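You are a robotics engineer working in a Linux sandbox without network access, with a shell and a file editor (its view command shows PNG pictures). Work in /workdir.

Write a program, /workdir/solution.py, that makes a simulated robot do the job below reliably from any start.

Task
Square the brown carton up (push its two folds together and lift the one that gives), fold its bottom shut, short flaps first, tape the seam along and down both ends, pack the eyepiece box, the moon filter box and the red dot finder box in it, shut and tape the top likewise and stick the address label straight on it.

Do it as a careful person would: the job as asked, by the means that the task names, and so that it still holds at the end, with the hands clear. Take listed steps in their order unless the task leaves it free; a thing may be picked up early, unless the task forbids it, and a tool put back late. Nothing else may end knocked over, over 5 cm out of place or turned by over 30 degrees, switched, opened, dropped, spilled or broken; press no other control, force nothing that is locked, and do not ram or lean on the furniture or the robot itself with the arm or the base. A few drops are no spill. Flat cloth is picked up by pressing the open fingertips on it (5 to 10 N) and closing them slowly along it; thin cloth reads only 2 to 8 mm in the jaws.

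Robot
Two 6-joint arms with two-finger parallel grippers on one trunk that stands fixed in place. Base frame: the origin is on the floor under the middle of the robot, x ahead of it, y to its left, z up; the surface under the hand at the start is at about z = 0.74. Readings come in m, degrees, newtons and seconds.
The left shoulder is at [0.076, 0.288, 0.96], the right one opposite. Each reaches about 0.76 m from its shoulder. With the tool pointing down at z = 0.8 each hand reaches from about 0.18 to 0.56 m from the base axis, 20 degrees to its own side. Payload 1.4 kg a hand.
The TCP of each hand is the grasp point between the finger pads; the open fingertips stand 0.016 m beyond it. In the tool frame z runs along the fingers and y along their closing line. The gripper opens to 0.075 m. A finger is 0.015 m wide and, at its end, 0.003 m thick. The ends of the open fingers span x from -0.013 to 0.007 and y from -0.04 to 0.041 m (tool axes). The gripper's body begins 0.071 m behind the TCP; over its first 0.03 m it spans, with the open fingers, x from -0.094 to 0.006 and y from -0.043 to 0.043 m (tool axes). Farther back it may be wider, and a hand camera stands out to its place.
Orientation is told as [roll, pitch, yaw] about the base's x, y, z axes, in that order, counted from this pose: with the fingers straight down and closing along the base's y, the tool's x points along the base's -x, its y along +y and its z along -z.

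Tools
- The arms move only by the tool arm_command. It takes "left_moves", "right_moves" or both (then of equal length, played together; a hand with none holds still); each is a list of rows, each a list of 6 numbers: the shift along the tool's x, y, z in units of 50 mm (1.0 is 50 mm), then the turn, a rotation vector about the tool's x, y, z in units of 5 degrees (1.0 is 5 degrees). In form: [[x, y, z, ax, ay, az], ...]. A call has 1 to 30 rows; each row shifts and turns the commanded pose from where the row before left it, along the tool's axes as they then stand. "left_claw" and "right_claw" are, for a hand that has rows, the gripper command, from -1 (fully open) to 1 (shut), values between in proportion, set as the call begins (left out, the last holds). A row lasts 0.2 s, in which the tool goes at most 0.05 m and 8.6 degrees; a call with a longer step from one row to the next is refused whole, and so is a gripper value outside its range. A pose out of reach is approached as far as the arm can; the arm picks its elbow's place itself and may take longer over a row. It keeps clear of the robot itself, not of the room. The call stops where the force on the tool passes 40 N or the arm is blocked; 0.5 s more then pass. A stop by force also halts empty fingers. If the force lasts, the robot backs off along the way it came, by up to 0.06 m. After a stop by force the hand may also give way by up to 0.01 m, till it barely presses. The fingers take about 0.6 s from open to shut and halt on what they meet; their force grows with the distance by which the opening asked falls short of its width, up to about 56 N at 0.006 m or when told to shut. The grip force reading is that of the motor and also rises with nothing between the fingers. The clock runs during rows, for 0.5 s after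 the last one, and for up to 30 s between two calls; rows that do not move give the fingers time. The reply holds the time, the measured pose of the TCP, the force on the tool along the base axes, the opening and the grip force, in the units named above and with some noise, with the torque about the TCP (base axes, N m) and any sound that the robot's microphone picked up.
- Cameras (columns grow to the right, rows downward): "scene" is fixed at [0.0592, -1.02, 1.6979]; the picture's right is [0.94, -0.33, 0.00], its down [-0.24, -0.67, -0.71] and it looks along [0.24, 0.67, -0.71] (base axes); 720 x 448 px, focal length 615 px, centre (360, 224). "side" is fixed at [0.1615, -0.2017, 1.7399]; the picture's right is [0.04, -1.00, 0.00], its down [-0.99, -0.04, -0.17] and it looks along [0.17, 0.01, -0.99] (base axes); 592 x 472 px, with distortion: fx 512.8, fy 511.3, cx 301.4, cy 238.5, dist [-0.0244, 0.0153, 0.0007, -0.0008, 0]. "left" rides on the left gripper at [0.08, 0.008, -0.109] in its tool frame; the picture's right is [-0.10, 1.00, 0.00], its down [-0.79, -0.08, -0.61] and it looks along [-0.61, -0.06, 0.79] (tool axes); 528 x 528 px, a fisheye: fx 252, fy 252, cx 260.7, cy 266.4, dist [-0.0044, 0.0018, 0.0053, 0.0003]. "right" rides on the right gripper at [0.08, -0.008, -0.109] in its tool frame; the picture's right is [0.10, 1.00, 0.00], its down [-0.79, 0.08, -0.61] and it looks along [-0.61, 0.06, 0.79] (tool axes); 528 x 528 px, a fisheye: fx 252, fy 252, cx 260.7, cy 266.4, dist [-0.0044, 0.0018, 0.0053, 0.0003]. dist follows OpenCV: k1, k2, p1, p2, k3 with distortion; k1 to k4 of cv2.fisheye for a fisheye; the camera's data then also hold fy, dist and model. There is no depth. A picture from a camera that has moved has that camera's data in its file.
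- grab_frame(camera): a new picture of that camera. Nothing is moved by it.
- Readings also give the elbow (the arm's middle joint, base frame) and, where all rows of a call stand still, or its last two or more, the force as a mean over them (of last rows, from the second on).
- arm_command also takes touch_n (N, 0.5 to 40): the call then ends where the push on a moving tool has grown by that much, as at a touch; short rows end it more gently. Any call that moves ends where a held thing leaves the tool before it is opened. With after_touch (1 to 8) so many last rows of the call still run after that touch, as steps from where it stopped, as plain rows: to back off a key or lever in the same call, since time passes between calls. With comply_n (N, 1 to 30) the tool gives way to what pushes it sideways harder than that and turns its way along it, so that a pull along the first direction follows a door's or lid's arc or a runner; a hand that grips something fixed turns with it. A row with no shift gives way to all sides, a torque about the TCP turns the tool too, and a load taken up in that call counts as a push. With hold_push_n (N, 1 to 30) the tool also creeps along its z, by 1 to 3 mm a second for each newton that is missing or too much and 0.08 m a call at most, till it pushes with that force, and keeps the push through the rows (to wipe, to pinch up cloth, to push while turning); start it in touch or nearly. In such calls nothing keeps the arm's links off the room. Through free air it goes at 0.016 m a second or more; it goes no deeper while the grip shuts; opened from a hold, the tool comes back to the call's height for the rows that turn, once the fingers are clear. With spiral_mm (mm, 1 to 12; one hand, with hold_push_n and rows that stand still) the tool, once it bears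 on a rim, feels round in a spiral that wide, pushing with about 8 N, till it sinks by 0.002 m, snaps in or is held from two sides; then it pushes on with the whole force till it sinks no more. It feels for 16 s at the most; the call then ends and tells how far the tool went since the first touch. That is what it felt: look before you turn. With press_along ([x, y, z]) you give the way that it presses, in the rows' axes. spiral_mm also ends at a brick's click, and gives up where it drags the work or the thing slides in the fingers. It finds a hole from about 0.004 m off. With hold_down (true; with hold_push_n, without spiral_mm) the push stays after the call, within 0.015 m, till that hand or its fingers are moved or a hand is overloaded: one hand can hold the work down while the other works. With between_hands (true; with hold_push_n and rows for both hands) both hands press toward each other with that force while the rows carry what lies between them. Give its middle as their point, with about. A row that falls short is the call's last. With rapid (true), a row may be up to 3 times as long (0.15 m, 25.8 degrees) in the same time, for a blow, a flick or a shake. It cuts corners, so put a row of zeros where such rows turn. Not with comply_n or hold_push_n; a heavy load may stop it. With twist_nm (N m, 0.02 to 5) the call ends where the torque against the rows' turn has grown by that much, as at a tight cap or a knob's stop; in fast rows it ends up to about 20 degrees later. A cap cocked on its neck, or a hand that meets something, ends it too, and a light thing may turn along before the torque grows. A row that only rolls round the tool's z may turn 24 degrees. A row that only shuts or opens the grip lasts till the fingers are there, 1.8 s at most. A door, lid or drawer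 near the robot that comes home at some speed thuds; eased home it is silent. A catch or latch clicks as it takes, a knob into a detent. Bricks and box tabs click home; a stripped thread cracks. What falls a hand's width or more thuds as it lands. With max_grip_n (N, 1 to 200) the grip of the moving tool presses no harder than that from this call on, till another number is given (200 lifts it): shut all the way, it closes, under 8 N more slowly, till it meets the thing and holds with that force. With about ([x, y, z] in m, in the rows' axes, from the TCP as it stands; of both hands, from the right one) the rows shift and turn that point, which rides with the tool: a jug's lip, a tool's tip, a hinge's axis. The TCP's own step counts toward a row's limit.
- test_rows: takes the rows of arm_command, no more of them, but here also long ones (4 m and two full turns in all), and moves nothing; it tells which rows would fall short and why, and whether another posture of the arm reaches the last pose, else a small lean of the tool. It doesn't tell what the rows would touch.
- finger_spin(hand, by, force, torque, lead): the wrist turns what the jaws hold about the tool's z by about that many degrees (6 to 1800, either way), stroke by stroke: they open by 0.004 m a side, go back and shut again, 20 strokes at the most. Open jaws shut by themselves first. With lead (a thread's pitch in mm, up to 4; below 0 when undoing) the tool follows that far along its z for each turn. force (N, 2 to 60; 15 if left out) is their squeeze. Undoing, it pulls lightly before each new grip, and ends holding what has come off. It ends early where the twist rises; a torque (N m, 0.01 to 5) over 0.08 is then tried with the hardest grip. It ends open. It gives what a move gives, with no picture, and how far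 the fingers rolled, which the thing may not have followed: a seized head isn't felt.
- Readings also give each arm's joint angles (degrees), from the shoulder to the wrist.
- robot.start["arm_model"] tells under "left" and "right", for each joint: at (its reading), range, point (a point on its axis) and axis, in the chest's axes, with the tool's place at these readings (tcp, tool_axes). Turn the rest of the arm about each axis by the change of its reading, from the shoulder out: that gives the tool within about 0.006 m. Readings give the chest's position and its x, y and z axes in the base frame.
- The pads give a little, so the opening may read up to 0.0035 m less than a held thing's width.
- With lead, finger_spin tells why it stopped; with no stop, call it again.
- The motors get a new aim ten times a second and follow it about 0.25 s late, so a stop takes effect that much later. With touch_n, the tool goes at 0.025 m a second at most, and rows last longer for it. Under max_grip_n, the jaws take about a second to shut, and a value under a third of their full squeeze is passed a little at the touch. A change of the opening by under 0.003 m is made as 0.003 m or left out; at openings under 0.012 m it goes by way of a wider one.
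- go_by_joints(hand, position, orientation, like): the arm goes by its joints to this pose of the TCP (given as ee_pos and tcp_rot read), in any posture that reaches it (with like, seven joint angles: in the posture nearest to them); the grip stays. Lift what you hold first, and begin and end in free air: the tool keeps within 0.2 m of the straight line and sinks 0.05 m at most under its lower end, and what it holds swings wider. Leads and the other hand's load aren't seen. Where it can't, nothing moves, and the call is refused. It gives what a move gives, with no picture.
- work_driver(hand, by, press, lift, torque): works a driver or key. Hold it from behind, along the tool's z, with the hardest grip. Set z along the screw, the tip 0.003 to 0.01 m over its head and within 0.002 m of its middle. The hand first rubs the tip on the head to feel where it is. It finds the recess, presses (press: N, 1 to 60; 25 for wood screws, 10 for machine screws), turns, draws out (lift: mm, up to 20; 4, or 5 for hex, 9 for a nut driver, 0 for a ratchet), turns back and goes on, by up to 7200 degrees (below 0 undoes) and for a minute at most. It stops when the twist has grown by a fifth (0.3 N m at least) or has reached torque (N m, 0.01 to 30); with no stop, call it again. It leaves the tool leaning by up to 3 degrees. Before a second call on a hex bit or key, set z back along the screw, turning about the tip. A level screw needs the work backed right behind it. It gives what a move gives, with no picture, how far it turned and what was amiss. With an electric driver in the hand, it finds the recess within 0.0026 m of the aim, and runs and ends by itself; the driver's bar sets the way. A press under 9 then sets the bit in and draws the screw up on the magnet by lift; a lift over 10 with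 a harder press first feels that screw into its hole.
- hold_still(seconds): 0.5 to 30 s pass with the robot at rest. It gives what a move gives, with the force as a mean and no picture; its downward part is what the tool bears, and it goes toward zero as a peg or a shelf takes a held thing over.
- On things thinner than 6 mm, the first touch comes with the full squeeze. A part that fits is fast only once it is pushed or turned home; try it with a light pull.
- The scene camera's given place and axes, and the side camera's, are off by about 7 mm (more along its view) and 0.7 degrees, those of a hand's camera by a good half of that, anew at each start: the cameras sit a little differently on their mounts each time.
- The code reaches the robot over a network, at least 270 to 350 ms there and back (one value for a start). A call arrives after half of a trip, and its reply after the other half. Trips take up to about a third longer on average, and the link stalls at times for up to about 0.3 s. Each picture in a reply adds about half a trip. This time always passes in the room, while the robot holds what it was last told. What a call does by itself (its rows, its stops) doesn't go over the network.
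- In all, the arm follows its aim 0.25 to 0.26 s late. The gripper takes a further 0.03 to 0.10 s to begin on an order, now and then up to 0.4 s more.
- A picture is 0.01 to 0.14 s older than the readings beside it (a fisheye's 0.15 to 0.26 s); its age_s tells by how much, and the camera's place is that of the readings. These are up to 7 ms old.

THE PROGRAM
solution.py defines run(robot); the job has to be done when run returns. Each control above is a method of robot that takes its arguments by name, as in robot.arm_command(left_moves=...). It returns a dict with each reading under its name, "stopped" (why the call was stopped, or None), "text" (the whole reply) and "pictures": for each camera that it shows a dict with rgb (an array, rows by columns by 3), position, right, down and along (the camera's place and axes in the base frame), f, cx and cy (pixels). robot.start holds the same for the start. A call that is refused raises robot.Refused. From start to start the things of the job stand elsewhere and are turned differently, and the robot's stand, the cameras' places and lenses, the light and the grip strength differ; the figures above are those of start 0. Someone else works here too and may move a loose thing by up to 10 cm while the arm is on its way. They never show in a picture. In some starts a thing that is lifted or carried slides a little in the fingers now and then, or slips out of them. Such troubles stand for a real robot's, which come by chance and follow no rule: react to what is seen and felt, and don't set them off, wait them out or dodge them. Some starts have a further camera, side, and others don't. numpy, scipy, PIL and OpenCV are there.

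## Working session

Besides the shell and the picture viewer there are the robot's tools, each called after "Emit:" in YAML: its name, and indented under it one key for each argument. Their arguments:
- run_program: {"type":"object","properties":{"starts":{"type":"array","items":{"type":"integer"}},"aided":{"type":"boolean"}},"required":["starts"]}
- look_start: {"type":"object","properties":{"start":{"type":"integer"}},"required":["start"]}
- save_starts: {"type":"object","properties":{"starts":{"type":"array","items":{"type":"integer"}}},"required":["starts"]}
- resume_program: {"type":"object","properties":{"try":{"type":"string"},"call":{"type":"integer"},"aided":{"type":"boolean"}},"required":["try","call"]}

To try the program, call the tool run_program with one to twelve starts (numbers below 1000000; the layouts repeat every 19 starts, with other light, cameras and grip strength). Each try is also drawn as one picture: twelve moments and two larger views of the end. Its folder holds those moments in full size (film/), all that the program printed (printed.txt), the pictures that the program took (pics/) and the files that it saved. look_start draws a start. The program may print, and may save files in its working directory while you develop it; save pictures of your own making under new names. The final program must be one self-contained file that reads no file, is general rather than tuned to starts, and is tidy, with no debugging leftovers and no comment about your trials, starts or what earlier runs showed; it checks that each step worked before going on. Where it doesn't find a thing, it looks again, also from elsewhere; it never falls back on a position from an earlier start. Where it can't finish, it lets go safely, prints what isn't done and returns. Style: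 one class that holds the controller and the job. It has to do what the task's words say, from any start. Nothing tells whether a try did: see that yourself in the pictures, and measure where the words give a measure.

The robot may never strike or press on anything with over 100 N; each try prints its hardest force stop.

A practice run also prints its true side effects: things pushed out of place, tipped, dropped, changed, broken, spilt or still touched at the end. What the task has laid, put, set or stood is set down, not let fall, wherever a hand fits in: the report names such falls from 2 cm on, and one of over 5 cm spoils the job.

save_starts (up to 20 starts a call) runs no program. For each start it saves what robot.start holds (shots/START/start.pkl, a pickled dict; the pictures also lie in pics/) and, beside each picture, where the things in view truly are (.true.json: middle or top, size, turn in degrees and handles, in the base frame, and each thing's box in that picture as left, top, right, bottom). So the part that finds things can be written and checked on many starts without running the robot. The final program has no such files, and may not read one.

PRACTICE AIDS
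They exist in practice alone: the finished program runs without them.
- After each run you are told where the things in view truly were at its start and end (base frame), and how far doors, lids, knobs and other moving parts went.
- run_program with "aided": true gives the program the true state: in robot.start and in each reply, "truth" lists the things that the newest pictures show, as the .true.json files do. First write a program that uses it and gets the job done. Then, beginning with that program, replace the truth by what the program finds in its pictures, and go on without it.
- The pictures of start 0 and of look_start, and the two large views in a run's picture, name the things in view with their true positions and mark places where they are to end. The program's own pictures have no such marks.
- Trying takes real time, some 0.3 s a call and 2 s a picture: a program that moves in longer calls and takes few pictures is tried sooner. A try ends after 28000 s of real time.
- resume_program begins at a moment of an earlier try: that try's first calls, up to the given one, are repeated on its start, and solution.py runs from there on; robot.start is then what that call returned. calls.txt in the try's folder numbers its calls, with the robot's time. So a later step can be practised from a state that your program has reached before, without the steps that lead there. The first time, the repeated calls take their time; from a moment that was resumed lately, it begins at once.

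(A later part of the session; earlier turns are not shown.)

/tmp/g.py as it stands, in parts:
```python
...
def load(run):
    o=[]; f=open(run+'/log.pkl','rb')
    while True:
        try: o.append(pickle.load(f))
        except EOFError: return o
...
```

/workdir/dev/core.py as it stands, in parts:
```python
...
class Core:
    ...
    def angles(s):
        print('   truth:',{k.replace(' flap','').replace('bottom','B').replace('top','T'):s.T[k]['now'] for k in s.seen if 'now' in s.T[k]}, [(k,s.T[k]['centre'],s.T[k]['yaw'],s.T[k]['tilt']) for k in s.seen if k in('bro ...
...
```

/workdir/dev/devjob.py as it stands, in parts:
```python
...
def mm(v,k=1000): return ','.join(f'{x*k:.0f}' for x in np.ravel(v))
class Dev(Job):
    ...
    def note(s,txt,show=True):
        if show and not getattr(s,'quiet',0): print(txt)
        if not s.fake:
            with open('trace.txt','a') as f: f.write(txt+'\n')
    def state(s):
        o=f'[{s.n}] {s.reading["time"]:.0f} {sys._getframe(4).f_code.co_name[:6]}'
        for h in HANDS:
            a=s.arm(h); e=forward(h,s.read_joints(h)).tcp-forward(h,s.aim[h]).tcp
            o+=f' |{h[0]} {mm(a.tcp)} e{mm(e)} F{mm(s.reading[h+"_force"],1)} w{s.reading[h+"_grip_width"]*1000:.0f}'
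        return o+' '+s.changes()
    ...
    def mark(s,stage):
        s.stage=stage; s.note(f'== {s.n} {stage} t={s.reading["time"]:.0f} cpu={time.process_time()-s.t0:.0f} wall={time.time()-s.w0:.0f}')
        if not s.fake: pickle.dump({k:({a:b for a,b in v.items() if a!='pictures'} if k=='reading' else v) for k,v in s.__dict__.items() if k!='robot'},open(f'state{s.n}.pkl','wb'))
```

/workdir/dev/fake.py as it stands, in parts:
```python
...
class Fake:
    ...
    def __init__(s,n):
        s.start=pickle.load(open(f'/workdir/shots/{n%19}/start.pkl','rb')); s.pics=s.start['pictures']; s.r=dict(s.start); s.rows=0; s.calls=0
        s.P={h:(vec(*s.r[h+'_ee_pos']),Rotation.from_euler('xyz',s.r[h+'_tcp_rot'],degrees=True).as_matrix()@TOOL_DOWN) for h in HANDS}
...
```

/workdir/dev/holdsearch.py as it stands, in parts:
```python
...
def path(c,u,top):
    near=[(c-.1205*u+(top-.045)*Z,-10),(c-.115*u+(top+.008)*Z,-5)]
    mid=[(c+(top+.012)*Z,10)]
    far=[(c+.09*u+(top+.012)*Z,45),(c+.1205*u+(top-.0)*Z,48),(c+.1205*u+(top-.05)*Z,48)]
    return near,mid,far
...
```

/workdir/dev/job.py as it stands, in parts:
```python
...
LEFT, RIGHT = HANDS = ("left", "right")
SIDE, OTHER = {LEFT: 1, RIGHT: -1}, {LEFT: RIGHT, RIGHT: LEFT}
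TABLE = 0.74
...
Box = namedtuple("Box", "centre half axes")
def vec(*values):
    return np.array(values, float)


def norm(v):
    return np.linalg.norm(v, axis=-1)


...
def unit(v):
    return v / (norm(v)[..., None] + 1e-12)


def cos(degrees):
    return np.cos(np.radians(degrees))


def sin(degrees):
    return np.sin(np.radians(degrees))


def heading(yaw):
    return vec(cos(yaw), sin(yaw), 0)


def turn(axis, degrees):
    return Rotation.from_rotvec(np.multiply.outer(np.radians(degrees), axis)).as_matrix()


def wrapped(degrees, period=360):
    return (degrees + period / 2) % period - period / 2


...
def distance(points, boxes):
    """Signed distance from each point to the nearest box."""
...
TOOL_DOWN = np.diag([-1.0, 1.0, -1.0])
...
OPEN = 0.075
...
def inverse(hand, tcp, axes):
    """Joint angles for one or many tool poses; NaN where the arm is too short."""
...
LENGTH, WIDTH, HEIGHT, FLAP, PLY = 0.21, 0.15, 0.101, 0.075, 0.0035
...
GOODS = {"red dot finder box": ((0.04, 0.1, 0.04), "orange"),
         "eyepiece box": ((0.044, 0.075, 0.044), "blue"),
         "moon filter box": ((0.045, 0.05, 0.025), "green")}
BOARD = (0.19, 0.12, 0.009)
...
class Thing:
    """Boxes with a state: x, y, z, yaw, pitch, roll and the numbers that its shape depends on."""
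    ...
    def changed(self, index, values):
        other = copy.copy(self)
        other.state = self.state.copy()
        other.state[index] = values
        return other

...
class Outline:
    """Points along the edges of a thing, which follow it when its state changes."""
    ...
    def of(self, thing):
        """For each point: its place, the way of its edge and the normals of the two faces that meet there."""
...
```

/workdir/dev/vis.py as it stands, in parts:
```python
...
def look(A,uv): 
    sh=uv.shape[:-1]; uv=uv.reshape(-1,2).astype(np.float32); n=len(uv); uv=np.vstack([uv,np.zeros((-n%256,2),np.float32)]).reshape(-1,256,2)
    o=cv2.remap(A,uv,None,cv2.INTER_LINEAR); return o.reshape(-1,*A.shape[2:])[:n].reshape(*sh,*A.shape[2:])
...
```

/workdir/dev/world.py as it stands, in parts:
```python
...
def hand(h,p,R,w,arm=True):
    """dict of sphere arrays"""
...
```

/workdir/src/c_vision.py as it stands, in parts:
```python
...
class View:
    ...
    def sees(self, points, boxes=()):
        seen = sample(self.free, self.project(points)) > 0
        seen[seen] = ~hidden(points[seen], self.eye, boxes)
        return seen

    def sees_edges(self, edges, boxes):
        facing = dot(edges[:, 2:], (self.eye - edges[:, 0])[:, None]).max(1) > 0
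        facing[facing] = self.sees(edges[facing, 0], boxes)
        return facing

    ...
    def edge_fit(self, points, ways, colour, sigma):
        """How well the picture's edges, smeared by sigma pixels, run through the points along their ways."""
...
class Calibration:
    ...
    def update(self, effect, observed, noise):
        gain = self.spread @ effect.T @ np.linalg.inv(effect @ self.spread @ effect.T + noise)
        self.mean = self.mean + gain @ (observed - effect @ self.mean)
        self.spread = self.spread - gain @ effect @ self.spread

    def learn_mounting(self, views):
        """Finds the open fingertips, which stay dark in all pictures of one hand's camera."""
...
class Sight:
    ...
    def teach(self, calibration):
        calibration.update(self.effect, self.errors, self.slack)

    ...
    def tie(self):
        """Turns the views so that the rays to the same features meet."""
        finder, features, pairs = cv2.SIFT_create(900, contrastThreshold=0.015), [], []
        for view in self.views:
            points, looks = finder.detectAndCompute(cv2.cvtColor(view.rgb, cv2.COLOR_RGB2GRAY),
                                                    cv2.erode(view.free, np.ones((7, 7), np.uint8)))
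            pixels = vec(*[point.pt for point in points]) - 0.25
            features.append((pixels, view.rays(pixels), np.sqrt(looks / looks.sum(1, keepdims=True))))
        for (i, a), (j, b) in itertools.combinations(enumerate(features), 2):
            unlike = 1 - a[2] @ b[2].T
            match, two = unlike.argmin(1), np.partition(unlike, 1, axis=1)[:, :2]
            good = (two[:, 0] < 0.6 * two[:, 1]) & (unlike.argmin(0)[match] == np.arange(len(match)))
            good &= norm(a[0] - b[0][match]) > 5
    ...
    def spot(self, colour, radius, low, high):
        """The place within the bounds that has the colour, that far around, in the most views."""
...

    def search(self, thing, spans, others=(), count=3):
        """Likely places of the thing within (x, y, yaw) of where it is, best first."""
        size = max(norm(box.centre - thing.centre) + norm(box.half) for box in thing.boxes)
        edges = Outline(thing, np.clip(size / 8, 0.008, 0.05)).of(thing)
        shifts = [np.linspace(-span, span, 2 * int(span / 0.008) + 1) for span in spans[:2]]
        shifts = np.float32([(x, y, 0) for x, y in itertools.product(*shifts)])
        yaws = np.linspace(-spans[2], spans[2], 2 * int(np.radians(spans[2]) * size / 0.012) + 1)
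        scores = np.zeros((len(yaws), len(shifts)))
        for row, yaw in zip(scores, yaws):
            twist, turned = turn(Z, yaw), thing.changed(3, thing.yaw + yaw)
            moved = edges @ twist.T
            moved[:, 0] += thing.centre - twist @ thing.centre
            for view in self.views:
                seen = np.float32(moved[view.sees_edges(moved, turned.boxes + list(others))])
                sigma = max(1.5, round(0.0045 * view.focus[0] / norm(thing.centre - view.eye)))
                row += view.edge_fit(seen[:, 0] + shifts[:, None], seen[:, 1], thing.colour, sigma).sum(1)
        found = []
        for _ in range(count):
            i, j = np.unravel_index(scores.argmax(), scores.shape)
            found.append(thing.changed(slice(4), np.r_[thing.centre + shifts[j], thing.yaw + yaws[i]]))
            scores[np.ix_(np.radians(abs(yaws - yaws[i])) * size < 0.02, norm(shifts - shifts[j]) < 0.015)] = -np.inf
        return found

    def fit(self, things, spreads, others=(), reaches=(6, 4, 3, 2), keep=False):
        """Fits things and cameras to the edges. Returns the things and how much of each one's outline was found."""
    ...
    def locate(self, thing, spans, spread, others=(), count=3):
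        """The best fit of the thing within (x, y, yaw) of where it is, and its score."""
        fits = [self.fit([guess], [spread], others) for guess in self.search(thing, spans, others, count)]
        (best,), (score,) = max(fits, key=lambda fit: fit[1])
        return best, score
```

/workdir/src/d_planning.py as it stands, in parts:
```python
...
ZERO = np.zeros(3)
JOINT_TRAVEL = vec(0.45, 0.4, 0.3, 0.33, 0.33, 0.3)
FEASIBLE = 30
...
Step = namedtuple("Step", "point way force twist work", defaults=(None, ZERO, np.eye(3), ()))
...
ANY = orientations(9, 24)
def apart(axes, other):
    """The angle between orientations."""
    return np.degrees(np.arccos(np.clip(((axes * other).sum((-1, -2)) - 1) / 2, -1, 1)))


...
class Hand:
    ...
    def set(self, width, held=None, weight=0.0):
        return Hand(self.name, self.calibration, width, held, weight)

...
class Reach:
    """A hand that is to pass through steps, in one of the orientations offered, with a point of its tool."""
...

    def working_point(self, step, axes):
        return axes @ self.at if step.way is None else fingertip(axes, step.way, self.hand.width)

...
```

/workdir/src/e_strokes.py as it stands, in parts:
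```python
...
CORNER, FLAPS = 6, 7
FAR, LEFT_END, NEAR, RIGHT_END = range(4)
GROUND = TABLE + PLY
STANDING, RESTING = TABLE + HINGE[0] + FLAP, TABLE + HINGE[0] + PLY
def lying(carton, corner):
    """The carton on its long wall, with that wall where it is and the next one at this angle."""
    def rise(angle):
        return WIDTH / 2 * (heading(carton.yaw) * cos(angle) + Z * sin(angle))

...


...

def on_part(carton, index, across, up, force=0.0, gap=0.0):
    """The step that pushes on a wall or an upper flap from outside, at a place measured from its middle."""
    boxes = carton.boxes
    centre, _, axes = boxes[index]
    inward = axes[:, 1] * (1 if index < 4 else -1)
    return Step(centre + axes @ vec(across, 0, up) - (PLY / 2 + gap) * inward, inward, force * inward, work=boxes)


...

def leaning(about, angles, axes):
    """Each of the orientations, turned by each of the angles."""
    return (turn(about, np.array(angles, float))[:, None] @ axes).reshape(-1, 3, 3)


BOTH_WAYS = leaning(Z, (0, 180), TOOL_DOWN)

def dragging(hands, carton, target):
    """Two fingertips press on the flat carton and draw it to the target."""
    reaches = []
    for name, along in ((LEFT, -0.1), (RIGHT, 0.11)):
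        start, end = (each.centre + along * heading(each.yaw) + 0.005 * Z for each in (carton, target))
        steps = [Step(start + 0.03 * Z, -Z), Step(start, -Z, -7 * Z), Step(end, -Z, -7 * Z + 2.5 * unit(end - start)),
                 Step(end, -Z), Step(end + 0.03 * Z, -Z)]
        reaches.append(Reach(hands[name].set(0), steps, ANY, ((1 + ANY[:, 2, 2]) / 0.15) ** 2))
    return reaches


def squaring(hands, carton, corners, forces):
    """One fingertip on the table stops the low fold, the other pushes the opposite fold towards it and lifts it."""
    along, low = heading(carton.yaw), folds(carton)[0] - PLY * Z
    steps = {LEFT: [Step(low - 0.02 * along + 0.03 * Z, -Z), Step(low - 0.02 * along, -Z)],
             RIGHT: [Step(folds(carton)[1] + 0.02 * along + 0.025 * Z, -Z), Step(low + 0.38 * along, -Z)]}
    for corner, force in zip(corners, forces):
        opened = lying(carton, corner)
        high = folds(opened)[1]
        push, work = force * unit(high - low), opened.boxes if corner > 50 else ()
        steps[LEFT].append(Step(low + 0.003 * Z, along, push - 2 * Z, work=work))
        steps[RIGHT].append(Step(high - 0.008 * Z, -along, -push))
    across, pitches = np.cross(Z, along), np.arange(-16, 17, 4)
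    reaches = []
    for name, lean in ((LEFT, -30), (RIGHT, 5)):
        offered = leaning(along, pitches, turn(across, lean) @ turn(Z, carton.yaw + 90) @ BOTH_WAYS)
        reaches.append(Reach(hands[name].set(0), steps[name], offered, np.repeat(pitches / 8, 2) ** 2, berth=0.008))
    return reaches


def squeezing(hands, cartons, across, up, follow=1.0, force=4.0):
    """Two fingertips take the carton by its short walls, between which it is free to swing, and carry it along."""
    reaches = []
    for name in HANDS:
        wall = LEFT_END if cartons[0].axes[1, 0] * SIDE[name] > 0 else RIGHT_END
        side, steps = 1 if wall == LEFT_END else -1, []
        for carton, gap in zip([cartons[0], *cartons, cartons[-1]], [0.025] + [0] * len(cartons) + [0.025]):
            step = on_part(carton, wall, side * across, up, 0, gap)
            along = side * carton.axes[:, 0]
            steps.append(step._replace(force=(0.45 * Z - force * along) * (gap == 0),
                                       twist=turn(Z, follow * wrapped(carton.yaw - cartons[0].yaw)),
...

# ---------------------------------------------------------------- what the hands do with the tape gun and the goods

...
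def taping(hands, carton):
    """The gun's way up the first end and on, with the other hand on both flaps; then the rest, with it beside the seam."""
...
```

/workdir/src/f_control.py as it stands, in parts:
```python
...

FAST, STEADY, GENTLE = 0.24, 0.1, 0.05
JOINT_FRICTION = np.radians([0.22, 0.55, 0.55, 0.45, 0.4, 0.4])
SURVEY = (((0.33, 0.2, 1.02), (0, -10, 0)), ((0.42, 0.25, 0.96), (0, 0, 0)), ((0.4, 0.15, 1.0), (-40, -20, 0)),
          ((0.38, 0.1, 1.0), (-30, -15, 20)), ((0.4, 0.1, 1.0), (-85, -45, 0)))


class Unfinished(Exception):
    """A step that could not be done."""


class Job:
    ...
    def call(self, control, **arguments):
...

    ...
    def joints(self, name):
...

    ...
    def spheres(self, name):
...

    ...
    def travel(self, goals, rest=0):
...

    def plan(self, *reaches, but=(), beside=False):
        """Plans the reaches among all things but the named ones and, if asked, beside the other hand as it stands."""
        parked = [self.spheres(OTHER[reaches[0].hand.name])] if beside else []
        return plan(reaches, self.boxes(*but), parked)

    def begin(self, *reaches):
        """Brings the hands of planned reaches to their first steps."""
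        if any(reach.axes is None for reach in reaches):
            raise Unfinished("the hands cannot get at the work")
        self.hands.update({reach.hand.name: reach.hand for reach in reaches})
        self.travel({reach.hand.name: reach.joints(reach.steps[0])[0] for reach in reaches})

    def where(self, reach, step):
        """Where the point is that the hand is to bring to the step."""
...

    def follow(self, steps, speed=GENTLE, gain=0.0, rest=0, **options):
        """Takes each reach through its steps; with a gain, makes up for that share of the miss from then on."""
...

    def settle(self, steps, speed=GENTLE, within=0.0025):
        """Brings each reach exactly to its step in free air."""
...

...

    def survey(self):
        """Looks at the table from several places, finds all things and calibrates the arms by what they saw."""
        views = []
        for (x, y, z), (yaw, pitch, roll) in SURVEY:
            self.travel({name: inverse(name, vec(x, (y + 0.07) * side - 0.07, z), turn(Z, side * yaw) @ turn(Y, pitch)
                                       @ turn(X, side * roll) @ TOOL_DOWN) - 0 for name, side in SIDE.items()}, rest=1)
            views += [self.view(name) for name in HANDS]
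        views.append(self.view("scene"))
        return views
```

```bash
cd /workdir; python - <<'E'
s=open('src/e_strokes.py').read()
a=s.index("def on_part("); b=s.index("def leaning(")
s=s[:a]+'''def flaps_at(carton, flaps, angle):
    return carton.changed([FLAPS + flap for flap in flaps], angle)


'''+s[b:]
a=s.index("def dragging("); b=s.index("# ---------------------------------------------------------------- what the hands do with")
s=s[:a]+'''def dragging(hands, carton, target):
    """Two fingertips press on the flat carton and draw it to the target."""
    reaches = []
    for name, along in ((LEFT, -0.1), (RIGHT, 0.11)):
        start, end = (each.centre + along * heading(each.yaw) + 0.005 * Z for each in (carton, target))
        steps = [Step(start + 0.03 * Z, -Z), Step(start, -Z), Step(start, -Z, -6 * Z),
                 Step(end, -Z, -6 * Z + 2 * unit(end - start)), Step(end, -Z), Step(end + 0.03 * Z, -Z)]
        reaches.append(Reach(hands[name].set(0), steps, ANY, ((1 + ANY[:, 2, 2]) / 0.15) ** 2))
    return reaches


def squaring(hands, carton):
    """One fingertip on the table stops the low fold, the other pushes the opposite fold towards it and lifts it."""
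    along, (low, high) = heading(carton.yaw), folds(carton)
    steps = {name: [Step(point * (X + Y) + SIDE[name] * -0.02 * along + (TABLE + up) * Z, -Z) for up in (0.03, 0)]
             for name, point in ((LEFT, low), (RIGHT, high))}
    for corner, force in ((3, 24), (12, 24), (45, 10), (110, 4)):
        opened = lying(carton, corner)
        high = folds(opened)[1]
        push = force * unit(high - low)
        steps[LEFT].append(Step(low, along, push - 2 * Z, work=lying(carton, 90).boxes if corner > 90 else ()))
        steps[RIGHT].append(Step(high - 0.008 * Z, -along, -push))
    across, pitches = np.cross(Z, along), np.arange(-16, 17, 4)
    reaches = []
    for name, lean in ((LEFT, -30), (RIGHT, 6)):
        offered = leaning(along, pitches, turn(across, lean) @ turn(Z, carton.yaw + 90) @ BOTH_WAYS)
        reaches.append(Reach(hands[name].set(0), steps[name], offered, np.repeat(pitches / 8, 2) ** 2, berth=0.008))
    return reaches


def overbending(hand, carton):
    """A fingertip on the upper wall takes the lying carton far past square, from where it springs back."""
    along, steps = heading(carton.yaw), []
    for corner, up, pull, press in ((carton.state[CORNER], 0.03, 0, 0), (carton.state[CORNER], 0, 0, 0),
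                                    (carton.state[CORNER], 0, 1, 4), (80, 0, 4, 5), (95, 0, 4, 6), (110, 0, 2, 7),
                                    (125, 0, 0, 6), (138, 0, 0, 5), (120, 0, 0, 0), (100, 0, 0, 0), (80, 0.03, 0, 0)):
        point = folds(lying(carton, corner))[1] - 0.045 * along + (PLY + up) * Z
        steps.append(Step(point, -Z, -pull * along - press * Z))
    return Reach(hand.set(0), steps, ANY, ((1 + ANY[:, 2, 2]) / 0.1) ** 2)


def squeezing(hands, cartons, pivot, follow, force):
    """Two fingertips take the carton by its short walls, between which it is free to swing, and carry it along."""
    reaches, count = [], len(cartons)
    for name in HANDS:
        side, steps, dislike = np.sign(cartons[0].axes[1, 0]) * SIDE[name], [], 0
        for carton, gap, push in zip(cartons[:1] * 2 + cartons + cartons[-1:], [0.025] + [0] * (count + 1) + [0.025],
                                     [0, 0] + [force] * (count - 1) + [2, 0]):
            centre, _, axes = carton.boxes[LEFT_END if side > 0 else RIGHT_END]
            inward, twist = axes[:, 1], turn(Z, follow * wrapped(carton.yaw - cartons[0].yaw))
            face = centre + axes @ vec(side * pivot[1], -PLY / 2, pivot[2])
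            steps.append(Step(face - gap * inward, inward, push * (0.1 * Z - side * carton.axes[:, 0]), twist,
                              [Box(face + 0.1 * inward, vec(0.17, 0.1, 0.17), axes)]))
            slant = np.abs(inward @ twist @ ANY)  # Only a corner of the fingertip lets the carton swing.
            dislike = np.maximum(dislike, (np.maximum(vec(0.25, 0.4, 0.6) - slant, 0) ** 2).sum(1) / 0.08 ** 2)
        reaches.append(Reach(hands[name].set(0), steps, ANY, dislike))
    return reaches


class Fold(Reach):
    """A fingertip that folds an upper flap from where it stands to a goal, some way aside of its middle."""

    def __init__(self, hand, carton, flap, goal, radius, aside=0.0):
        self.carton, self.flap, self.goal, self.radius, self.aside = carton, flap, goal, radius, aside
        self.start = carton.state[FLAPS + flap]
        steps = [self.step(self.start, gap=0.02)] + [self.step(angle) for angle in np.linspace(self.start + 15, goal, 4)]
        super().__init__(hand.set(0), steps, ANY, berth=0.008)

    def step(self, angle, gap=0.0):
        boxes = flaps_at(self.carton, [self.flap], angle).boxes
        centre, _, axes = boxes[4 + self.flap]
        point = centre + axes @ vec(self.aside * np.interp(angle, (40, 110), (1, 0.5)), PLY / 2 + gap, self.radius - FLAP / 2)
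        force = np.interp(angle, (0, 15, 45, 80), (0.5, 6, 6, 3)) if self.start < 20 else 2.5
        return Step(point, -axes[:, 1], -axes[:, 1] * force * (gap == 0), work=boxes)

    def angle(self, point):
        """The flap's angle when the fingertip is at the point."""
        centre, _, axes = flaps_at(self.carton, [self.flap], 0).boxes[4 + self.flap]
        _, out, up = (point - centre) @ axes + vec(0, PLY / 2, FLAP / 2)
        return np.degrees(np.arctan2(-out, up) + PLY / self.radius)


def tucking(hands, carton, pusher, flap, held, aside):
    """One hand pinches a long flap, the other folds a short flap in, pushing near the wall that is held."""
    toward = 1 if (held - flap) % 4 == 1 else -1
    centre, _, axes = carton.boxes[4 + held]
    steps = [Step(centre + axes @ vec(0.035 * toward, 0, up), work=carton.boxes) for up in (0.06, 0.018)]
    offered = leaning(axes[:, 1], range(-70, 71, 7), turn(Z, carton.yaw) @ BOTH_WAYS)
    return [Fold(hands[pusher], carton, flap, 110, 0.062, aside * toward), Reach(hands[OTHER[pusher]].set(0.045), steps, offered)]


def folding(hands, carton, flaps, goal, radius):
    """The two hands fold opposite flaps in together, so that their pushes cancel."""
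    return [Fold(hands[name], carton, flap, goal, radius) for name, flap in zip(HANDS, flaps)]


'''+s[b:]
open('src/e_strokes.py','w').write(s)

s=open('src/c_vision.py').read()
s=s.replace('''    def search(self, thing, spans, others=(), count=3):''','''    def scan(self, thing, index, values, others=()):
        """The thing with that one of the values in its state which fits the edges best."""
        def agreement(guess):
            edges, total = outline.of(guess), 0
            for view in self.views:
                seen = edges[view.sees_edges(edges, guess.boxes + list(others))]
                total += view.edge_fit(seen[:, 0], seen[:, 1], None, 2).sum()
            return total

        outline = Outline(thing, 0.012)
        return max((thing.changed(index, value) for value in values), key=agreement)

    def search(self, thing, spans, others=(), count=3):''')
s=s.replace('''        scores = np.zeros((len(yaws), len(shifts)))
        for row, yaw in zip(scores, yaws):''','''        scores = np.zeros((len(yaws), len(shifts)))
        nearest = sorted(self.views, key=lambda view: -view.sees(edges[:, 0]).mean() / norm(thing.centre - view.eye))[:5]
        for row, yaw in zip(scores, yaws):''')
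s=s.replace('''            for view in self.views:
                seen = np.float32(moved''','''            for view in nearest:
                seen = np.float32(moved''')
open('src/c_vision.py','w').write(s)

s=open('src/f_control.py').read()
s=s[:s.index("    def survey(self):")]+'''    def look(self, target, sides=SIDES, away=0.21):
        """Pictures of the target from the fixed camera and from the hands, as nearly as can be from the given sides."""
        at, reaches = vec(0.04, 0, away), []
        for name, side in sides.items():
            toward = ANY @ unit(vec(0.08, 0, -0.109) - at)
            reaches.append(Reach(self.hands[name], [Step(target)], ANY, 12 * (1 - toward @ unit(side)), at, 0.03))
            reaches[-1].prefer(self.joints(name))
        line = Rotation.align_vectors([self.scene_eye - target], [X])[0].as_matrix()
        parked = [self.spheres(name) for name in HANDS if name not in sides]
        for clear in ([Box(target + 0.3 * line[:, 0], vec(0.3, 0.04, 0.04), line)], []):
            if plan(reaches, self.boxes() + clear, parked) < FEASIBLE:
                self.begin(*reaches, rest=1)
                break
        return self.glance(sides)

    def glance(self, names=HANDS):
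        return self.sight([self.view(camera) for camera in (*names, "scene")])

    def find_things(self, sight):
        """Each thing as the pictures show it, with the share of its outline that was found."""
        found = {name: self.find_box(sight, name) for name in GOODS}
        red = sight.spot("red", 0.03, (0.15, -0.7, 0.79), (0.7, -0.25, 0.79))
        for name, guess, spans in (
                ("board", Thing(solid, found["moon filter box"][0].centre * (X + Y) + (TABLE + BOARD[2] / 2) * Z,
                                found["eyepiece box"][0].yaw, shape=BOARD), (0.016, 0.016, 10)),
                ("gun", Thing(gun_parts, (red[0] + 0.03, red[1], TABLE + 0.029), colour="red"), (0.11, 0.06, 30)),
                ("feeder", Thing(feeder_parts, (0.55, 0.18, TABLE + 0.075), -90, colour="white"), (0.15, 0.18, 45)),
                ("sign", Thing(sign_parts, (0.65, -0.15, TABLE), colour="white"), (0.15, 0.2, 0)),
                ("carton", Thing(carton_parts, (0.42, -0.2, GROUND + 0.0026), -80, 0, 90, [2] + [0] * 8), (0.15, 0.15, 30))):
            found[name] = sight.locate(guess, spans, ON_TABLE, [box for thing, _ in found.values() for box in thing.boxes])
        return found

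    @staticmethod
    def find_box(sight, name):
        size, colour = GOODS[name]
        z = TABLE + BOARD[2] + size[2] / 2
        place = sight.spot(colour, 0.02, (0.15, -0.15, z), (0.65, 0.5, z))
        return sight.locate(Thing(solid, place, shape=size, colour=colour), (0.016, 0.016, 90), ON_TABLE, count=2)

    def survey(self):
        """Looks at the table from several places, finds all things and calibrates the arms by what they saw."""
        for shift in (ZERO, vec(-0.04, 0.03, 0.04)):
            views = []
            for position, (yaw, pitch, roll) in SURVEY:
                self.travel({name: inverse(name, (position + shift) * vec(1, side, 1) + 0.07 * (side - 1) * Y,
                                           turn(Z, side * yaw) @ turn(Y, pitch) @ turn(X, side * roll) @ TOOL_DOWN)
                             for name, side in SIDE.items()}, rest=1)
                views += [self.view(name) for name in HANDS]
            for name in HANDS:
                self.calibration.learn_mounting([view for view in views if view.name == name])
            sight = self.sight(views + [self.view("scene")])
            sight.tie()
            found = self.find_things(sight)
            things, scores = sight.fit([thing for thing, _ in found.values()], [ON_TABLE] * len(found),
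                                       reaches=(8, 6, 4, 3, 2, 2), keep=True)
            self.scores = dict(zip(found, scores))
            if min(scores) > 0.4:
                sight.teach(self.calibration)
                self.things.update(zip(found, things))
                self.things["table"] = Thing(table_parts, (self.things["sign"].centre[0] - 0.385, 0, TABLE))
                self.gun_home = self.things["gun"]
                return
        raise Unfinished("not all things were found on the table")

    def track(self, *guesses, scans=(), sight=None):
        """Finds the carton as the one of the guesses that fits best; scans holds (index, values) for unsure angles."""
        others = self.boxes("carton", "table")
        for spans, sides in (((0.03, 0.03, 12), SIDES), ((0.13, 0.13, 45), OTHER_SIDES)):
            sight, fits = sight or self.look(guesses[0].centre + 0.03 * Z, sides), []
            for guess in guesses:
                carton = sight.locate(guess, spans, ON_TABLE, others, count=2)[0]
                spread = np.r_[ON_TABLE, 0, 0, 3, [3] * 8]
                for index, values in scans:
                    carton = sight.scan(carton, index, values, others)
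                if carton.state[5] and carton.state[CORNER] < 15:
                    spread = ON_TABLE
                elif carton.state[5]:
                    spread[2] = 0.003
                (carton,), (score,) = sight.fit([carton], [spread], others)
                fits.append((score, carton))
            score, carton = max(fits, key=lambda fit: fit[0])
            self.scores = [fit[0] for fit in fits]
            if score > 0.4:
                self.carton = carton
                return
            sight = None
        raise Unfinished("the carton was lost from sight")

    @property
    def carton(self):
        return self.things["carton"]

    @carton.setter
    def carton(self, carton):
        self.things["carton"] = carton
'''
s=s.replace('''class Unfinished''','''SIDES = {LEFT: vec(-0.3, 1, 1.1), RIGHT: vec(0.1, -1, 1.1)}
OTHER_SIDES = {LEFT: vec(-0.6, 0.5, 1.3), RIGHT: vec(-0.7, -0.6, 1.2)}
ON_TABLE = vec(0.01, 0.01, 0, 5)


class Unfinished''').replace("(-85, -45, 0)))\n\n\nSIDES","(-85, -45, 0)))\nSIDES")
s=s.replace('''    def begin(self, *reaches):''','''    def begin(self, *reaches, rest=0):''').replace("reach.joints(reach.steps[0])[0] for reach in reaches})","reach.joints(reach.steps[0])[0] for reach in reaches}, rest)")
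s=s.replace('''        parked = [self.spheres(OTHER[reaches[0].hand.name])] if beside else []
''','''        parked = [self.spheres(OTHER[reaches[0].hand.name])] if beside else []
        for reach in reaches:
            reach.prefer(self.joints(reach.hand.name))
''')
s=s.replace("FAST, STEADY, GENTLE = 0.24, 0.1, 0.05","FAST, STEADY, GENTLE = 0.24, 0.09, 0.045")
open('src/f_control.py','w').write(s)

s=open('src/d_planning.py').read()
s=s.replace('''    def working_point(self''','''    def prefer(self, joints):
        """Prefers the orientations in which the first step is a short way from these joint angles."""
        way = norm((self.joints(self.steps[0], self.offered)[0] - joints) * JOINT_TRAVEL)
        self.dislike = self.dislike + np.nan_to_num(way / 0.6) ** 2

    def working_point(self''')
open('src/d_planning.py','w').write(s)
E
cat > src/g_job.py <<'E'

    # ------------------------------------------------------------ choosing places

    def room(self, thing, *but):
        """The gap between the thing and the nearest other one, the table apart."""
        return distance(Outline(thing, 0.02).of(thing)[:, 0], self.boxes("table", *but)).min()

    def inside_edge(self, thing, along, across):
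        """How far the given extent of the thing, along and across its yaw, stays from the table's front edge."""
        return thing.centre[0] - abs(along * cos(thing.yaw)) - abs(across * sin(thing.yaw)) - self.things["table"].centre[0]

    @staticmethod
    def cheapest(options, rate, most=25):
        """Of (cost, option) pairs, the option that costs least once what rate gives for it is added."""
        best = (np.inf, None)
        for count, (cost, option) in enumerate(sorted(options, key=lambda pair: pair[0])):
            if cost > best[0] - 0.5 or count >= most * (1 if best[1] else 4):
                break
            best = min(best, (cost + rate(option), option), key=lambda pair: pair[0])
        if best[1] is None:
            raise Unfinished("there is no place where the hands can get at the work")
        return best[1]

    def best_way(self, ways, but=("carton",), beside=False):
        """The cheapest of several lists of reaches, planned."""
        return self.cheapest([(0, way) for way in ways], lambda way: self.plan(*way, but=but, beside=beside))

    def place_to_square(self):
        carton, options, boxes = self.carton, [], self.boxes("carton")
        for x, y, yaw in itertools.product(np.arange(-0.12, 0.13, 0.03), np.arange(-0.03, 0.17, 0.015), range(-30, 31, 10)):
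            there = carton.changed([0, 1, 3], carton.state[[0, 1, 3]] + (x, y, yaw))
            if abs(there.yaw + 85) < 25 and self.inside_edge(there, 0.18, 0.05) > 0.02:
                moved = np.hypot(x, y) + abs(yaw) * 0.002
                options.append((moved / 0.05 + 2 * (moved > 0.001) + ((there.yaw + 88) / 15) ** 2, there))

        def rate(there):
            room = min(self.room(each, "carton") for each in (there, lying(there, 135)))
            return plan(squaring(self.hands, there), boxes) + (min(room, 0.02) - 0.02) ** 2 / 0.008 ** 2 if room > 0.002 else np.inf

        return self.cheapest(options, rate, 300)

    def station(self, height):
        """A place for the standing carton where its seam can be taped and its flaps be folded."""
        options, boxes = [], self.boxes("carton")
        for x, y, yaw in itertools.product(np.arange(0.36, 0.56, 0.02), np.arange(-0.2, -0.01, 0.02), range(120, 141, 5)):
            carton = Thing(carton_parts, (x, y, height), yaw, shape=[90] + [0] * 8)
            if self.inside_edge(carton, 0.11, 0.08) > 0.01:
                lack = max(0.07 - self.room(carton, "carton"), 0)
                options.append(((lack / 0.02) ** 2 + ((yaw - 139 - 100 * y) / 6) ** 2 + ((x - 0.42) / 0.06) ** 2
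                                + ((yaw - 125) / 15) ** 2, carton))
        return self.cheapest(options, lambda carton: sum(plan(way, boxes) for way in taping(self.hands, carton)), 12)

    # ------------------------------------------------------------ squaring the carton and standing it up

    def drag(self, target):
        reaches = dragging(self.hands, self.carton, target)
        self.plan(*reaches, but=["carton"])
        self.begin(*reaches)
        self.follow({reach: reach.steps[1:3] for reach in reaches})
        self.follow({reach: reach.steps[3:] for reach in reaches}, STEADY)
        self.track(target)

    def push_folds(self, force):
        """Pushes the flat carton's folds together and lifts one. Returns the left hand's reach if the carton opened."""
        stop, lifter = reaches = squaring(self.hands, self.carton)
        self.plan(*reaches, but=["carton"])
        self.begin(*reaches)
        along, (low, high) = heading(self.carton.yaw), folds(self.carton)
        self.settle({reach: reach.steps[0] for reach in reaches})
        self.follow({reach: [reach.steps[1]._replace(force=-1.5 * Z)] for reach in reaches}, 0.035)
        tips = {stop: self.where(stop, stop.steps[2]), lifter: self.where(lifter, lifter.steps[2])}
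        self.follow({stop: [Step(tips[stop] + 0.02 * along, along, 4 * along - Z)],
                     lifter: [Step(tips[lifter] - 0.02 * along + 0.002 * Z, -along, -4 * along)]})
        for reach in reaches:
            tips[reach], reach.bias = self.where(reach, reach.steps[2]), ZERO

        def lift(*stages):
            steps = {stop: [], lifter: []}
            for corner, push in stages:
                point = tips[lifter] + folds(lying(self.carton, corner))[1] - high
                way = unit(point - tips[stop])
                steps[stop].append(Step(tips[stop], along, push * way - 2 * Z))
                steps[lifter].append(Step(point, -along, -push * way + 0.4 * Z))
            self.follow(steps, 0.07)
            return norm(self.where(lifter, lifter.steps[2]) - self.where(stop, stop.steps[2]))

        flat = lift((2, 12))
        for stage in self.STAGES: lift(stage)
        opened = lift((22, 18), (32, 13), (45, 10)) < flat - 0.012
        if opened:
            lift((60, 6), (75, 4), (90, 3), (102, 3), (113, 3))
            lift((100, 1), (85, 0), (70, 0), (55, 0), (45, 0))
        else:
            lift((25, 8), (10, 6), (2, 4), (2, 0))
        self.follow({lifter: [Step(self.where(lifter, lifter.steps[2]) + 0.02 * along + 0.03 * Z, -along)]}, STEADY)
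        self.carton = lying(self.carton, 65) if opened else self.carton
        return stop if opened else None

    def overbend(self, stop):
        """Takes the walls far past square while the left fingertip keeps the carton from sliding."""
        reach, along = overbending(self.hands[RIGHT], self.carton), heading(self.carton.yaw)
        self.plan(reach, but=["carton"], beside=True)
        self.begin(reach)
        tip = self.where(stop, stop.steps[2])
        self.follow({reach: reach.steps[1:3], stop: [Step(tip, along, along - 2 * Z)] * 2})
        self.follow({reach: reach.steps[3:6], stop: [Step(tip, along, 3 * along - 2 * Z)] * 3}, 0.07)
        self.follow({stop: [Step(tip - 0.015 * along + 0.012 * Z, along), Step(tip - 0.12 * along + 0.15 * Z, along)]}, 0.15)
        self.follow({reach: reach.steps[6:]}, STEADY)
        self.carton = lying(self.carton, 82)

    def square(self):
        for force in (24, 28, 28, 30):
            for _ in range(3):
                target = self.place_to_square()
                if np.allclose(target.state, self.carton.state):
                    break
                self.drag(target)
            stop = self.push_folds(force)
            if stop:
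                self.overbend(stop)
                self.track(self.carton)
                return
            self.track(self.carton)
        raise Unfinished("the carton did not open")

    def swing(self, cartons, pivot, force):
        """Carries the carton, hanging between two fingertips, through these poses and lets go."""
        reaches = self.best_way([squeezing(self.hands, cartons, pivot, follow, force) for follow in (1, 0.7, 0.4)])
        self.begin(*reaches)
        self.settle({reach: reach.steps[0] for reach in reaches})
        self.follow({reach: reach.steps[1:3] for reach in reaches})
        self.follow({reach: reach.steps[3:-3] for reach in reaches}, 0.07, rest=4)
        self.follow({reach: reach.steps[-3:] for reach in reaches})

    def stand_up(self):
        station, pivot = self.station(STANDING), vec(0, 0, 0.04)
        start = self.carton
        end = station.changed([3, CORNER], (station.yaw - 180, start.state[CORNER]))
        lifted = end.changed([0, 1, 2, 3], (*(start.centre + 0.01 * start.axes[:, 2])[:2], STANDING + 0.035, start.yaw))
        self.swing([start, lifted, end.changed(2, STANDING + 0.035), end.changed(2, STANDING + 0.02), end.changed(2, STANDING + 0.003)],
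                   pivot, 4)
        self.carton = end.changed(3, station.yaw)
        self.track(self.carton, scans=[(CORNER, range(70, 111, 3))])

    # ------------------------------------------------------------ flaps

    def bend(self, *folds):
        """Takes the fingertips round with their flaps, never far ahead of them, and back."""
        angle = min(fold.start for fold in folds)
        goal, lead = folds[0].goal, angle - 8
        for _ in range(18):
            lead = min(lead + 16, angle + 20, goal)
            steps = {fold: [fold.step(lead)] for fold in folds}
            if not self.follow(steps, 0.06, gain=0.6):
                break
            angle = min(fold.angle(self.where(fold, steps[fold][0])) for fold in folds)
            if angle > goal - 4:
                break
        for fold in folds:
            fold.bias = ZERO
        self.follow({fold: [fold.step(back, 0.003) for back in np.linspace(angle, 0.4 * angle, 5)] for fold in folds}, STEADY)
        self.carton = flaps_at(self.carton, [fold.flap for fold in folds], 0.55 * angle)

    def tuck(self, options, aside):
        """Folds one short flap of the loose carton while the other hand holds a long flap."""
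        fold, holder = self.best_way([tucking(self.hands, self.carton, name, flap, held, aside)
                                      for flap, held in options for name in HANDS])
        self.begin(fold, holder)
        self.settle({holder: holder.steps[1], fold: fold.steps[0]})
        self.grip(holder.hand.set(0), 25)
        self.bend(fold)
        self.grip(holder.hand)
        self.follow({holder: holder.steps[:1]}, STEADY)
        self.track(self.carton, scans=[(FLAPS + fold.flap, range(0, 90, 4))])

    def grip(self, hand, force=200):
        """Opens or shuts a hand where it stands and returns the opening that it reaches."""
        self.hands[hand.name] = hand
        claw = 1 if hand.held else 1 - 2 * hand.width / OPEN
        self.call("arm_command", **{f"{hand.name}_moves": [[0] * 6] * 4, f"{hand.name}_claw": claw}, max_grip_n=force)
        return self.reading[f"{hand.name}_grip_width"]

    def fold_both(self, flaps, goal, radius):
        folds = self.best_way([folding(self.hands, self.carton, order, goal, radius) for order in (flaps, flaps[::-1])])
        self.begin(*folds)
        self.settle({fold: fold.steps[0] for fold in folds})
        self.bend(*folds)
        self.track(self.carton, scans=[(FLAPS + flap, range(0, 96, 4)) for flap in flaps])

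    def fold_short_flaps(self):
        shear = ((LEFT_END, FAR), (RIGHT_END, NEAR)) if self.carton.state[CORNER] < 90 else ((LEFT_END, NEAR), (RIGHT_END, FAR))
        self.tuck(shear, 0.058)
        standing = min((LEFT_END, RIGHT_END), key=lambda flap: self.carton.state[FLAPS + flap])
        self.tuck(((standing, FAR), (standing, NEAR)), 0.025)
        self.fold_both((LEFT_END, RIGHT_END), 146, 0.055)

    def fold_long_flaps(self):
        self.fold_both((FAR, NEAR), 88, 0.06)
E
cat >> dev/devjob.py <<'E'
    STAGES=[(8,16),(10,20),(12,24),(12,28)]
    def truth_carton(s):
        """centre, yaw and angles from the aided truth"""
        T=s.T; g=lambda k:vec(*T[k]['centre']); c=(g('brown carton')+g('back wall'))/2
        return c,T['brown carton']['yaw'],T['left wall']['now']
    def track(s,*g,**k):
        if s.fake:
            if not k.get('sight'): s.look(g[0].centre+.03*Z)
            s.carton=g[0]; return
        try: super().track(*g,**k)
        finally:
            try:
                c,yaw,W=s.truth_carton(); t=s.carton; fl={k[0]+k.split()[1][0].upper():round(v['now']) for k,v in s.T.items() if 'flap' in k and abs(v['now'])>4}
                s.note(f'  track {s.n} sc{mm(s.scores,100)} at {mm(t.centre)} y{t.yaw:.0f} err {mm(t.centre-c)} y{wrapped(t.yaw-yaw,180):.1f} W{t.state[6]:.0f}/{W:.0f} fl {mm(t.state[7:11],1)} {fl} guess {mm(t.centre-g[0].centre)} y{t.yaw-g[0].yaw:.0f}')
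            except Exception as e: s.note(f'  track ? {e!r}')
    def survey(s):
        if s.fake: s.things.update(pickle.load(open('/workdir/dev/layouts.pkl','rb'))[s.robot.n%19]); s.gun_home=s.things['gun']; return
        try: super().survey()
        finally:
            o=f'  survey sc{mm(list(s.scores.values()),100)}'
            for k,n in(('eyepiece box',)*2,('gun','red tape gun'),('feeder','address label')):
                if n in s.T and k in s.things: o+=f' {k[:3]} {mm(s.things[k].centre[:2]-s.T[n]["centre"][:2])} y{wrapped(s.things[k].yaw-s.T[n]["yaw"],180):.0f}'
            if 'carton' in s.things: o+=f' car {mm((s.carton.centre-s.truth_carton()[0])[:2])} sign {mm(s.things["sign"].centre[:2])}'
            s.note(o)
    def begin(s,*reaches,rest=0):
        if not rest:
            d=lambda r:'-' if r.axes is None else f'{r.hand.name[0]}{r.cost:.1f}/t{np.degrees(np.arccos(-r.axes[2,2])):.0f}a{np.degrees(np.arctan2(-r.axes[1,2],-r.axes[0,2])):.0f}c{np.degrees(np.arctan2(r.axes[1,0],r.axes[0,0])):.0f}'
            s.note(f'  {s.n} {sys._getframe(1).f_code.co_name} '+' '.join(map(d,reaches)),s.fake or max(r.cost for r in reaches)>5)
        super().begin(*reaches,rest=rest)
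    def steps(s,names):
        for n in names[names.index(s.stage)+1 if s.stage in names else 0:]:
            try: getattr(s,n)()
            except Unfinished as e: s.note(f'UNFINISHED {n}: {e}'); return False
            s.mark(n)
        return True
E
sed -i 's/s.start=pickle.load(open(f/s.n=n; s.start=pickle.load(open(f/' dev/fake.py; python dev/build.py
cat > /tmp/k.py <<'E'
import sys; sys.path.insert(0,'/workdir/dev')
from fake import *; from devjob import *
for n in map(int,sys.argv[1:]):
    print('LAYOUT',n); j=Dev(Fake(n)); j.survey(); t0=time.time(); c=j.place_to_square(); print(mm(j.carton.centre),j.carton.yaw.round(),'->',mm(c.centre),c.yaw.round(),round(plan(squaring(j.hands,c),j.boxes('carton')),1),round(time.time()-t0,1),end=' ')
    for z in(STANDING,RESTING): t0=time.time(); c=j.station(z); print('| station',mm(c.centre),c.yaw,round(j.room(c,'carton'),3),round(sum(plan(w,j.boxes('carton')) for w in taping(j.hands,c)),1),round(time.time()-t0,1),end=' ')
    print()
E
(python /tmp/k.py 0 1 2 3 4 5 6 7 8 9 >/tmp/o1 2>&1 & python /tmp/k.py 10 11 12 13 14 15 16 17 18 >/tmp/o2 2>&1; wait; cat /tmp/o1 /tmp/o2 | paste - -)
```

```text
LAYOUT 0	357,-268,746 -67.0 -> 327,-253,746 -97.0 28.1 2.6 | station 400,-200,866 120.0 0.05 2.1 3.0 | station 440,-160,794 120.0 0.049 2.1 2.9 
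LAYOUT 1	Traceback (most recent call last):
  File "/tmp/k.py", line 4, in <module>	    print('LAYOUT',n); j=Dev(Fake(n)); j.survey(); t0=time.time(); c=j.place_to_square(); print(mm(j.carton.centre),j.carton.yaw.round(),'->',mm(c.centre),c.yaw.round(),round(plan(squaring(j.hands,c),j.boxes('carton')),1),round(time.time()-t0,1),end=' ')
                                                                     ~~~~~~~~~~~~~~~~~^^	  File "/workdir/dev/job.py", line 1327, in place_to_square
    return self.cheapest(options, rate, 300)	           ~~~~~~~~~~~~~^^^^^^^^^^^^^^^^^^^^
  File "/workdir/dev/job.py", line 1308, in cheapest	    raise Unfinished("there is no place where the hands can get at the work")
job.Unfinished: there is no place where the hands can get at the work	LAYOUT 10
492,-219,746 -97.0 -> 372,-234,746 -97.0 21.6 2.9 | station 420,-180,866 120.0 0.063 1.4 2.9 | station 460,-160,794 120.0 0.063 2.2 2.7 	LAYOUT 11
521,-152,746 -94.0 -> 401,-107,746 -94.0 14.3 4.7 | station 460,-120,866 125.0 0.104 0.5 1.3 | station 460,-120,794 125.0 0.102 0.3 1.4 	LAYOUT 12
387,-180,746 -74.0 -> 357,-135,746 -94.0 11.8 5.4 | station 420,-140,866 125.0 0.093 0.0 1.6 | station 420,-80,794 130.0 0.065 0.3 2.2 	LAYOUT 13
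440,-245,746 -90.0 -> 350,-155,746 -90.0 13.8 5.8 | station 420,-140,866 125.0 0.11 0.0 1.6 | station 420,-80,794 130.0 0.085 0.3 2.0 	LAYOUT 14
340,-195,746 -90.0 -> 310,-165,746 -100.0 10.5 3.2 | station 360,-140,866 125.0 0.058 0.2 2.2 | station 360,-80,794 130.0 0.052 1.5 2.9 	LAYOUT 15
296,-247,746 -90.0 -> 296,-232,746 -100.0 21.5 2.3 | station 380,-200,866 120.0 0.048 2.1 2.3 | station 380,-160,794 120.0 0.05 5.0 2.9 	LAYOUT 16
433,-185,746 -84.0 -> 373,-125,746 -94.0 10.8 6.9 | station 420,-140,866 125.0 0.105 0.0 1.6 | station 420,-80,794 130.0 0.1 0.3 2.0 	LAYOUT 17
390,-245,746 -90.0 -> 330,-200,746 -100.0 13.4 3.7 | station 420,-140,866 125.0 0.066 0.0 1.9 | station 420,-120,794 125.0 0.064 1.2 2.9 	LAYOUT 18
361,-206,746 -64.0 -> 331,-116,746 -94.0 8.3 6.4 | station 400,-140,866 125.0 0.068 0.0 2.1 | station 400,-80,794 130.0 0.063 0.6 3.0 	
```

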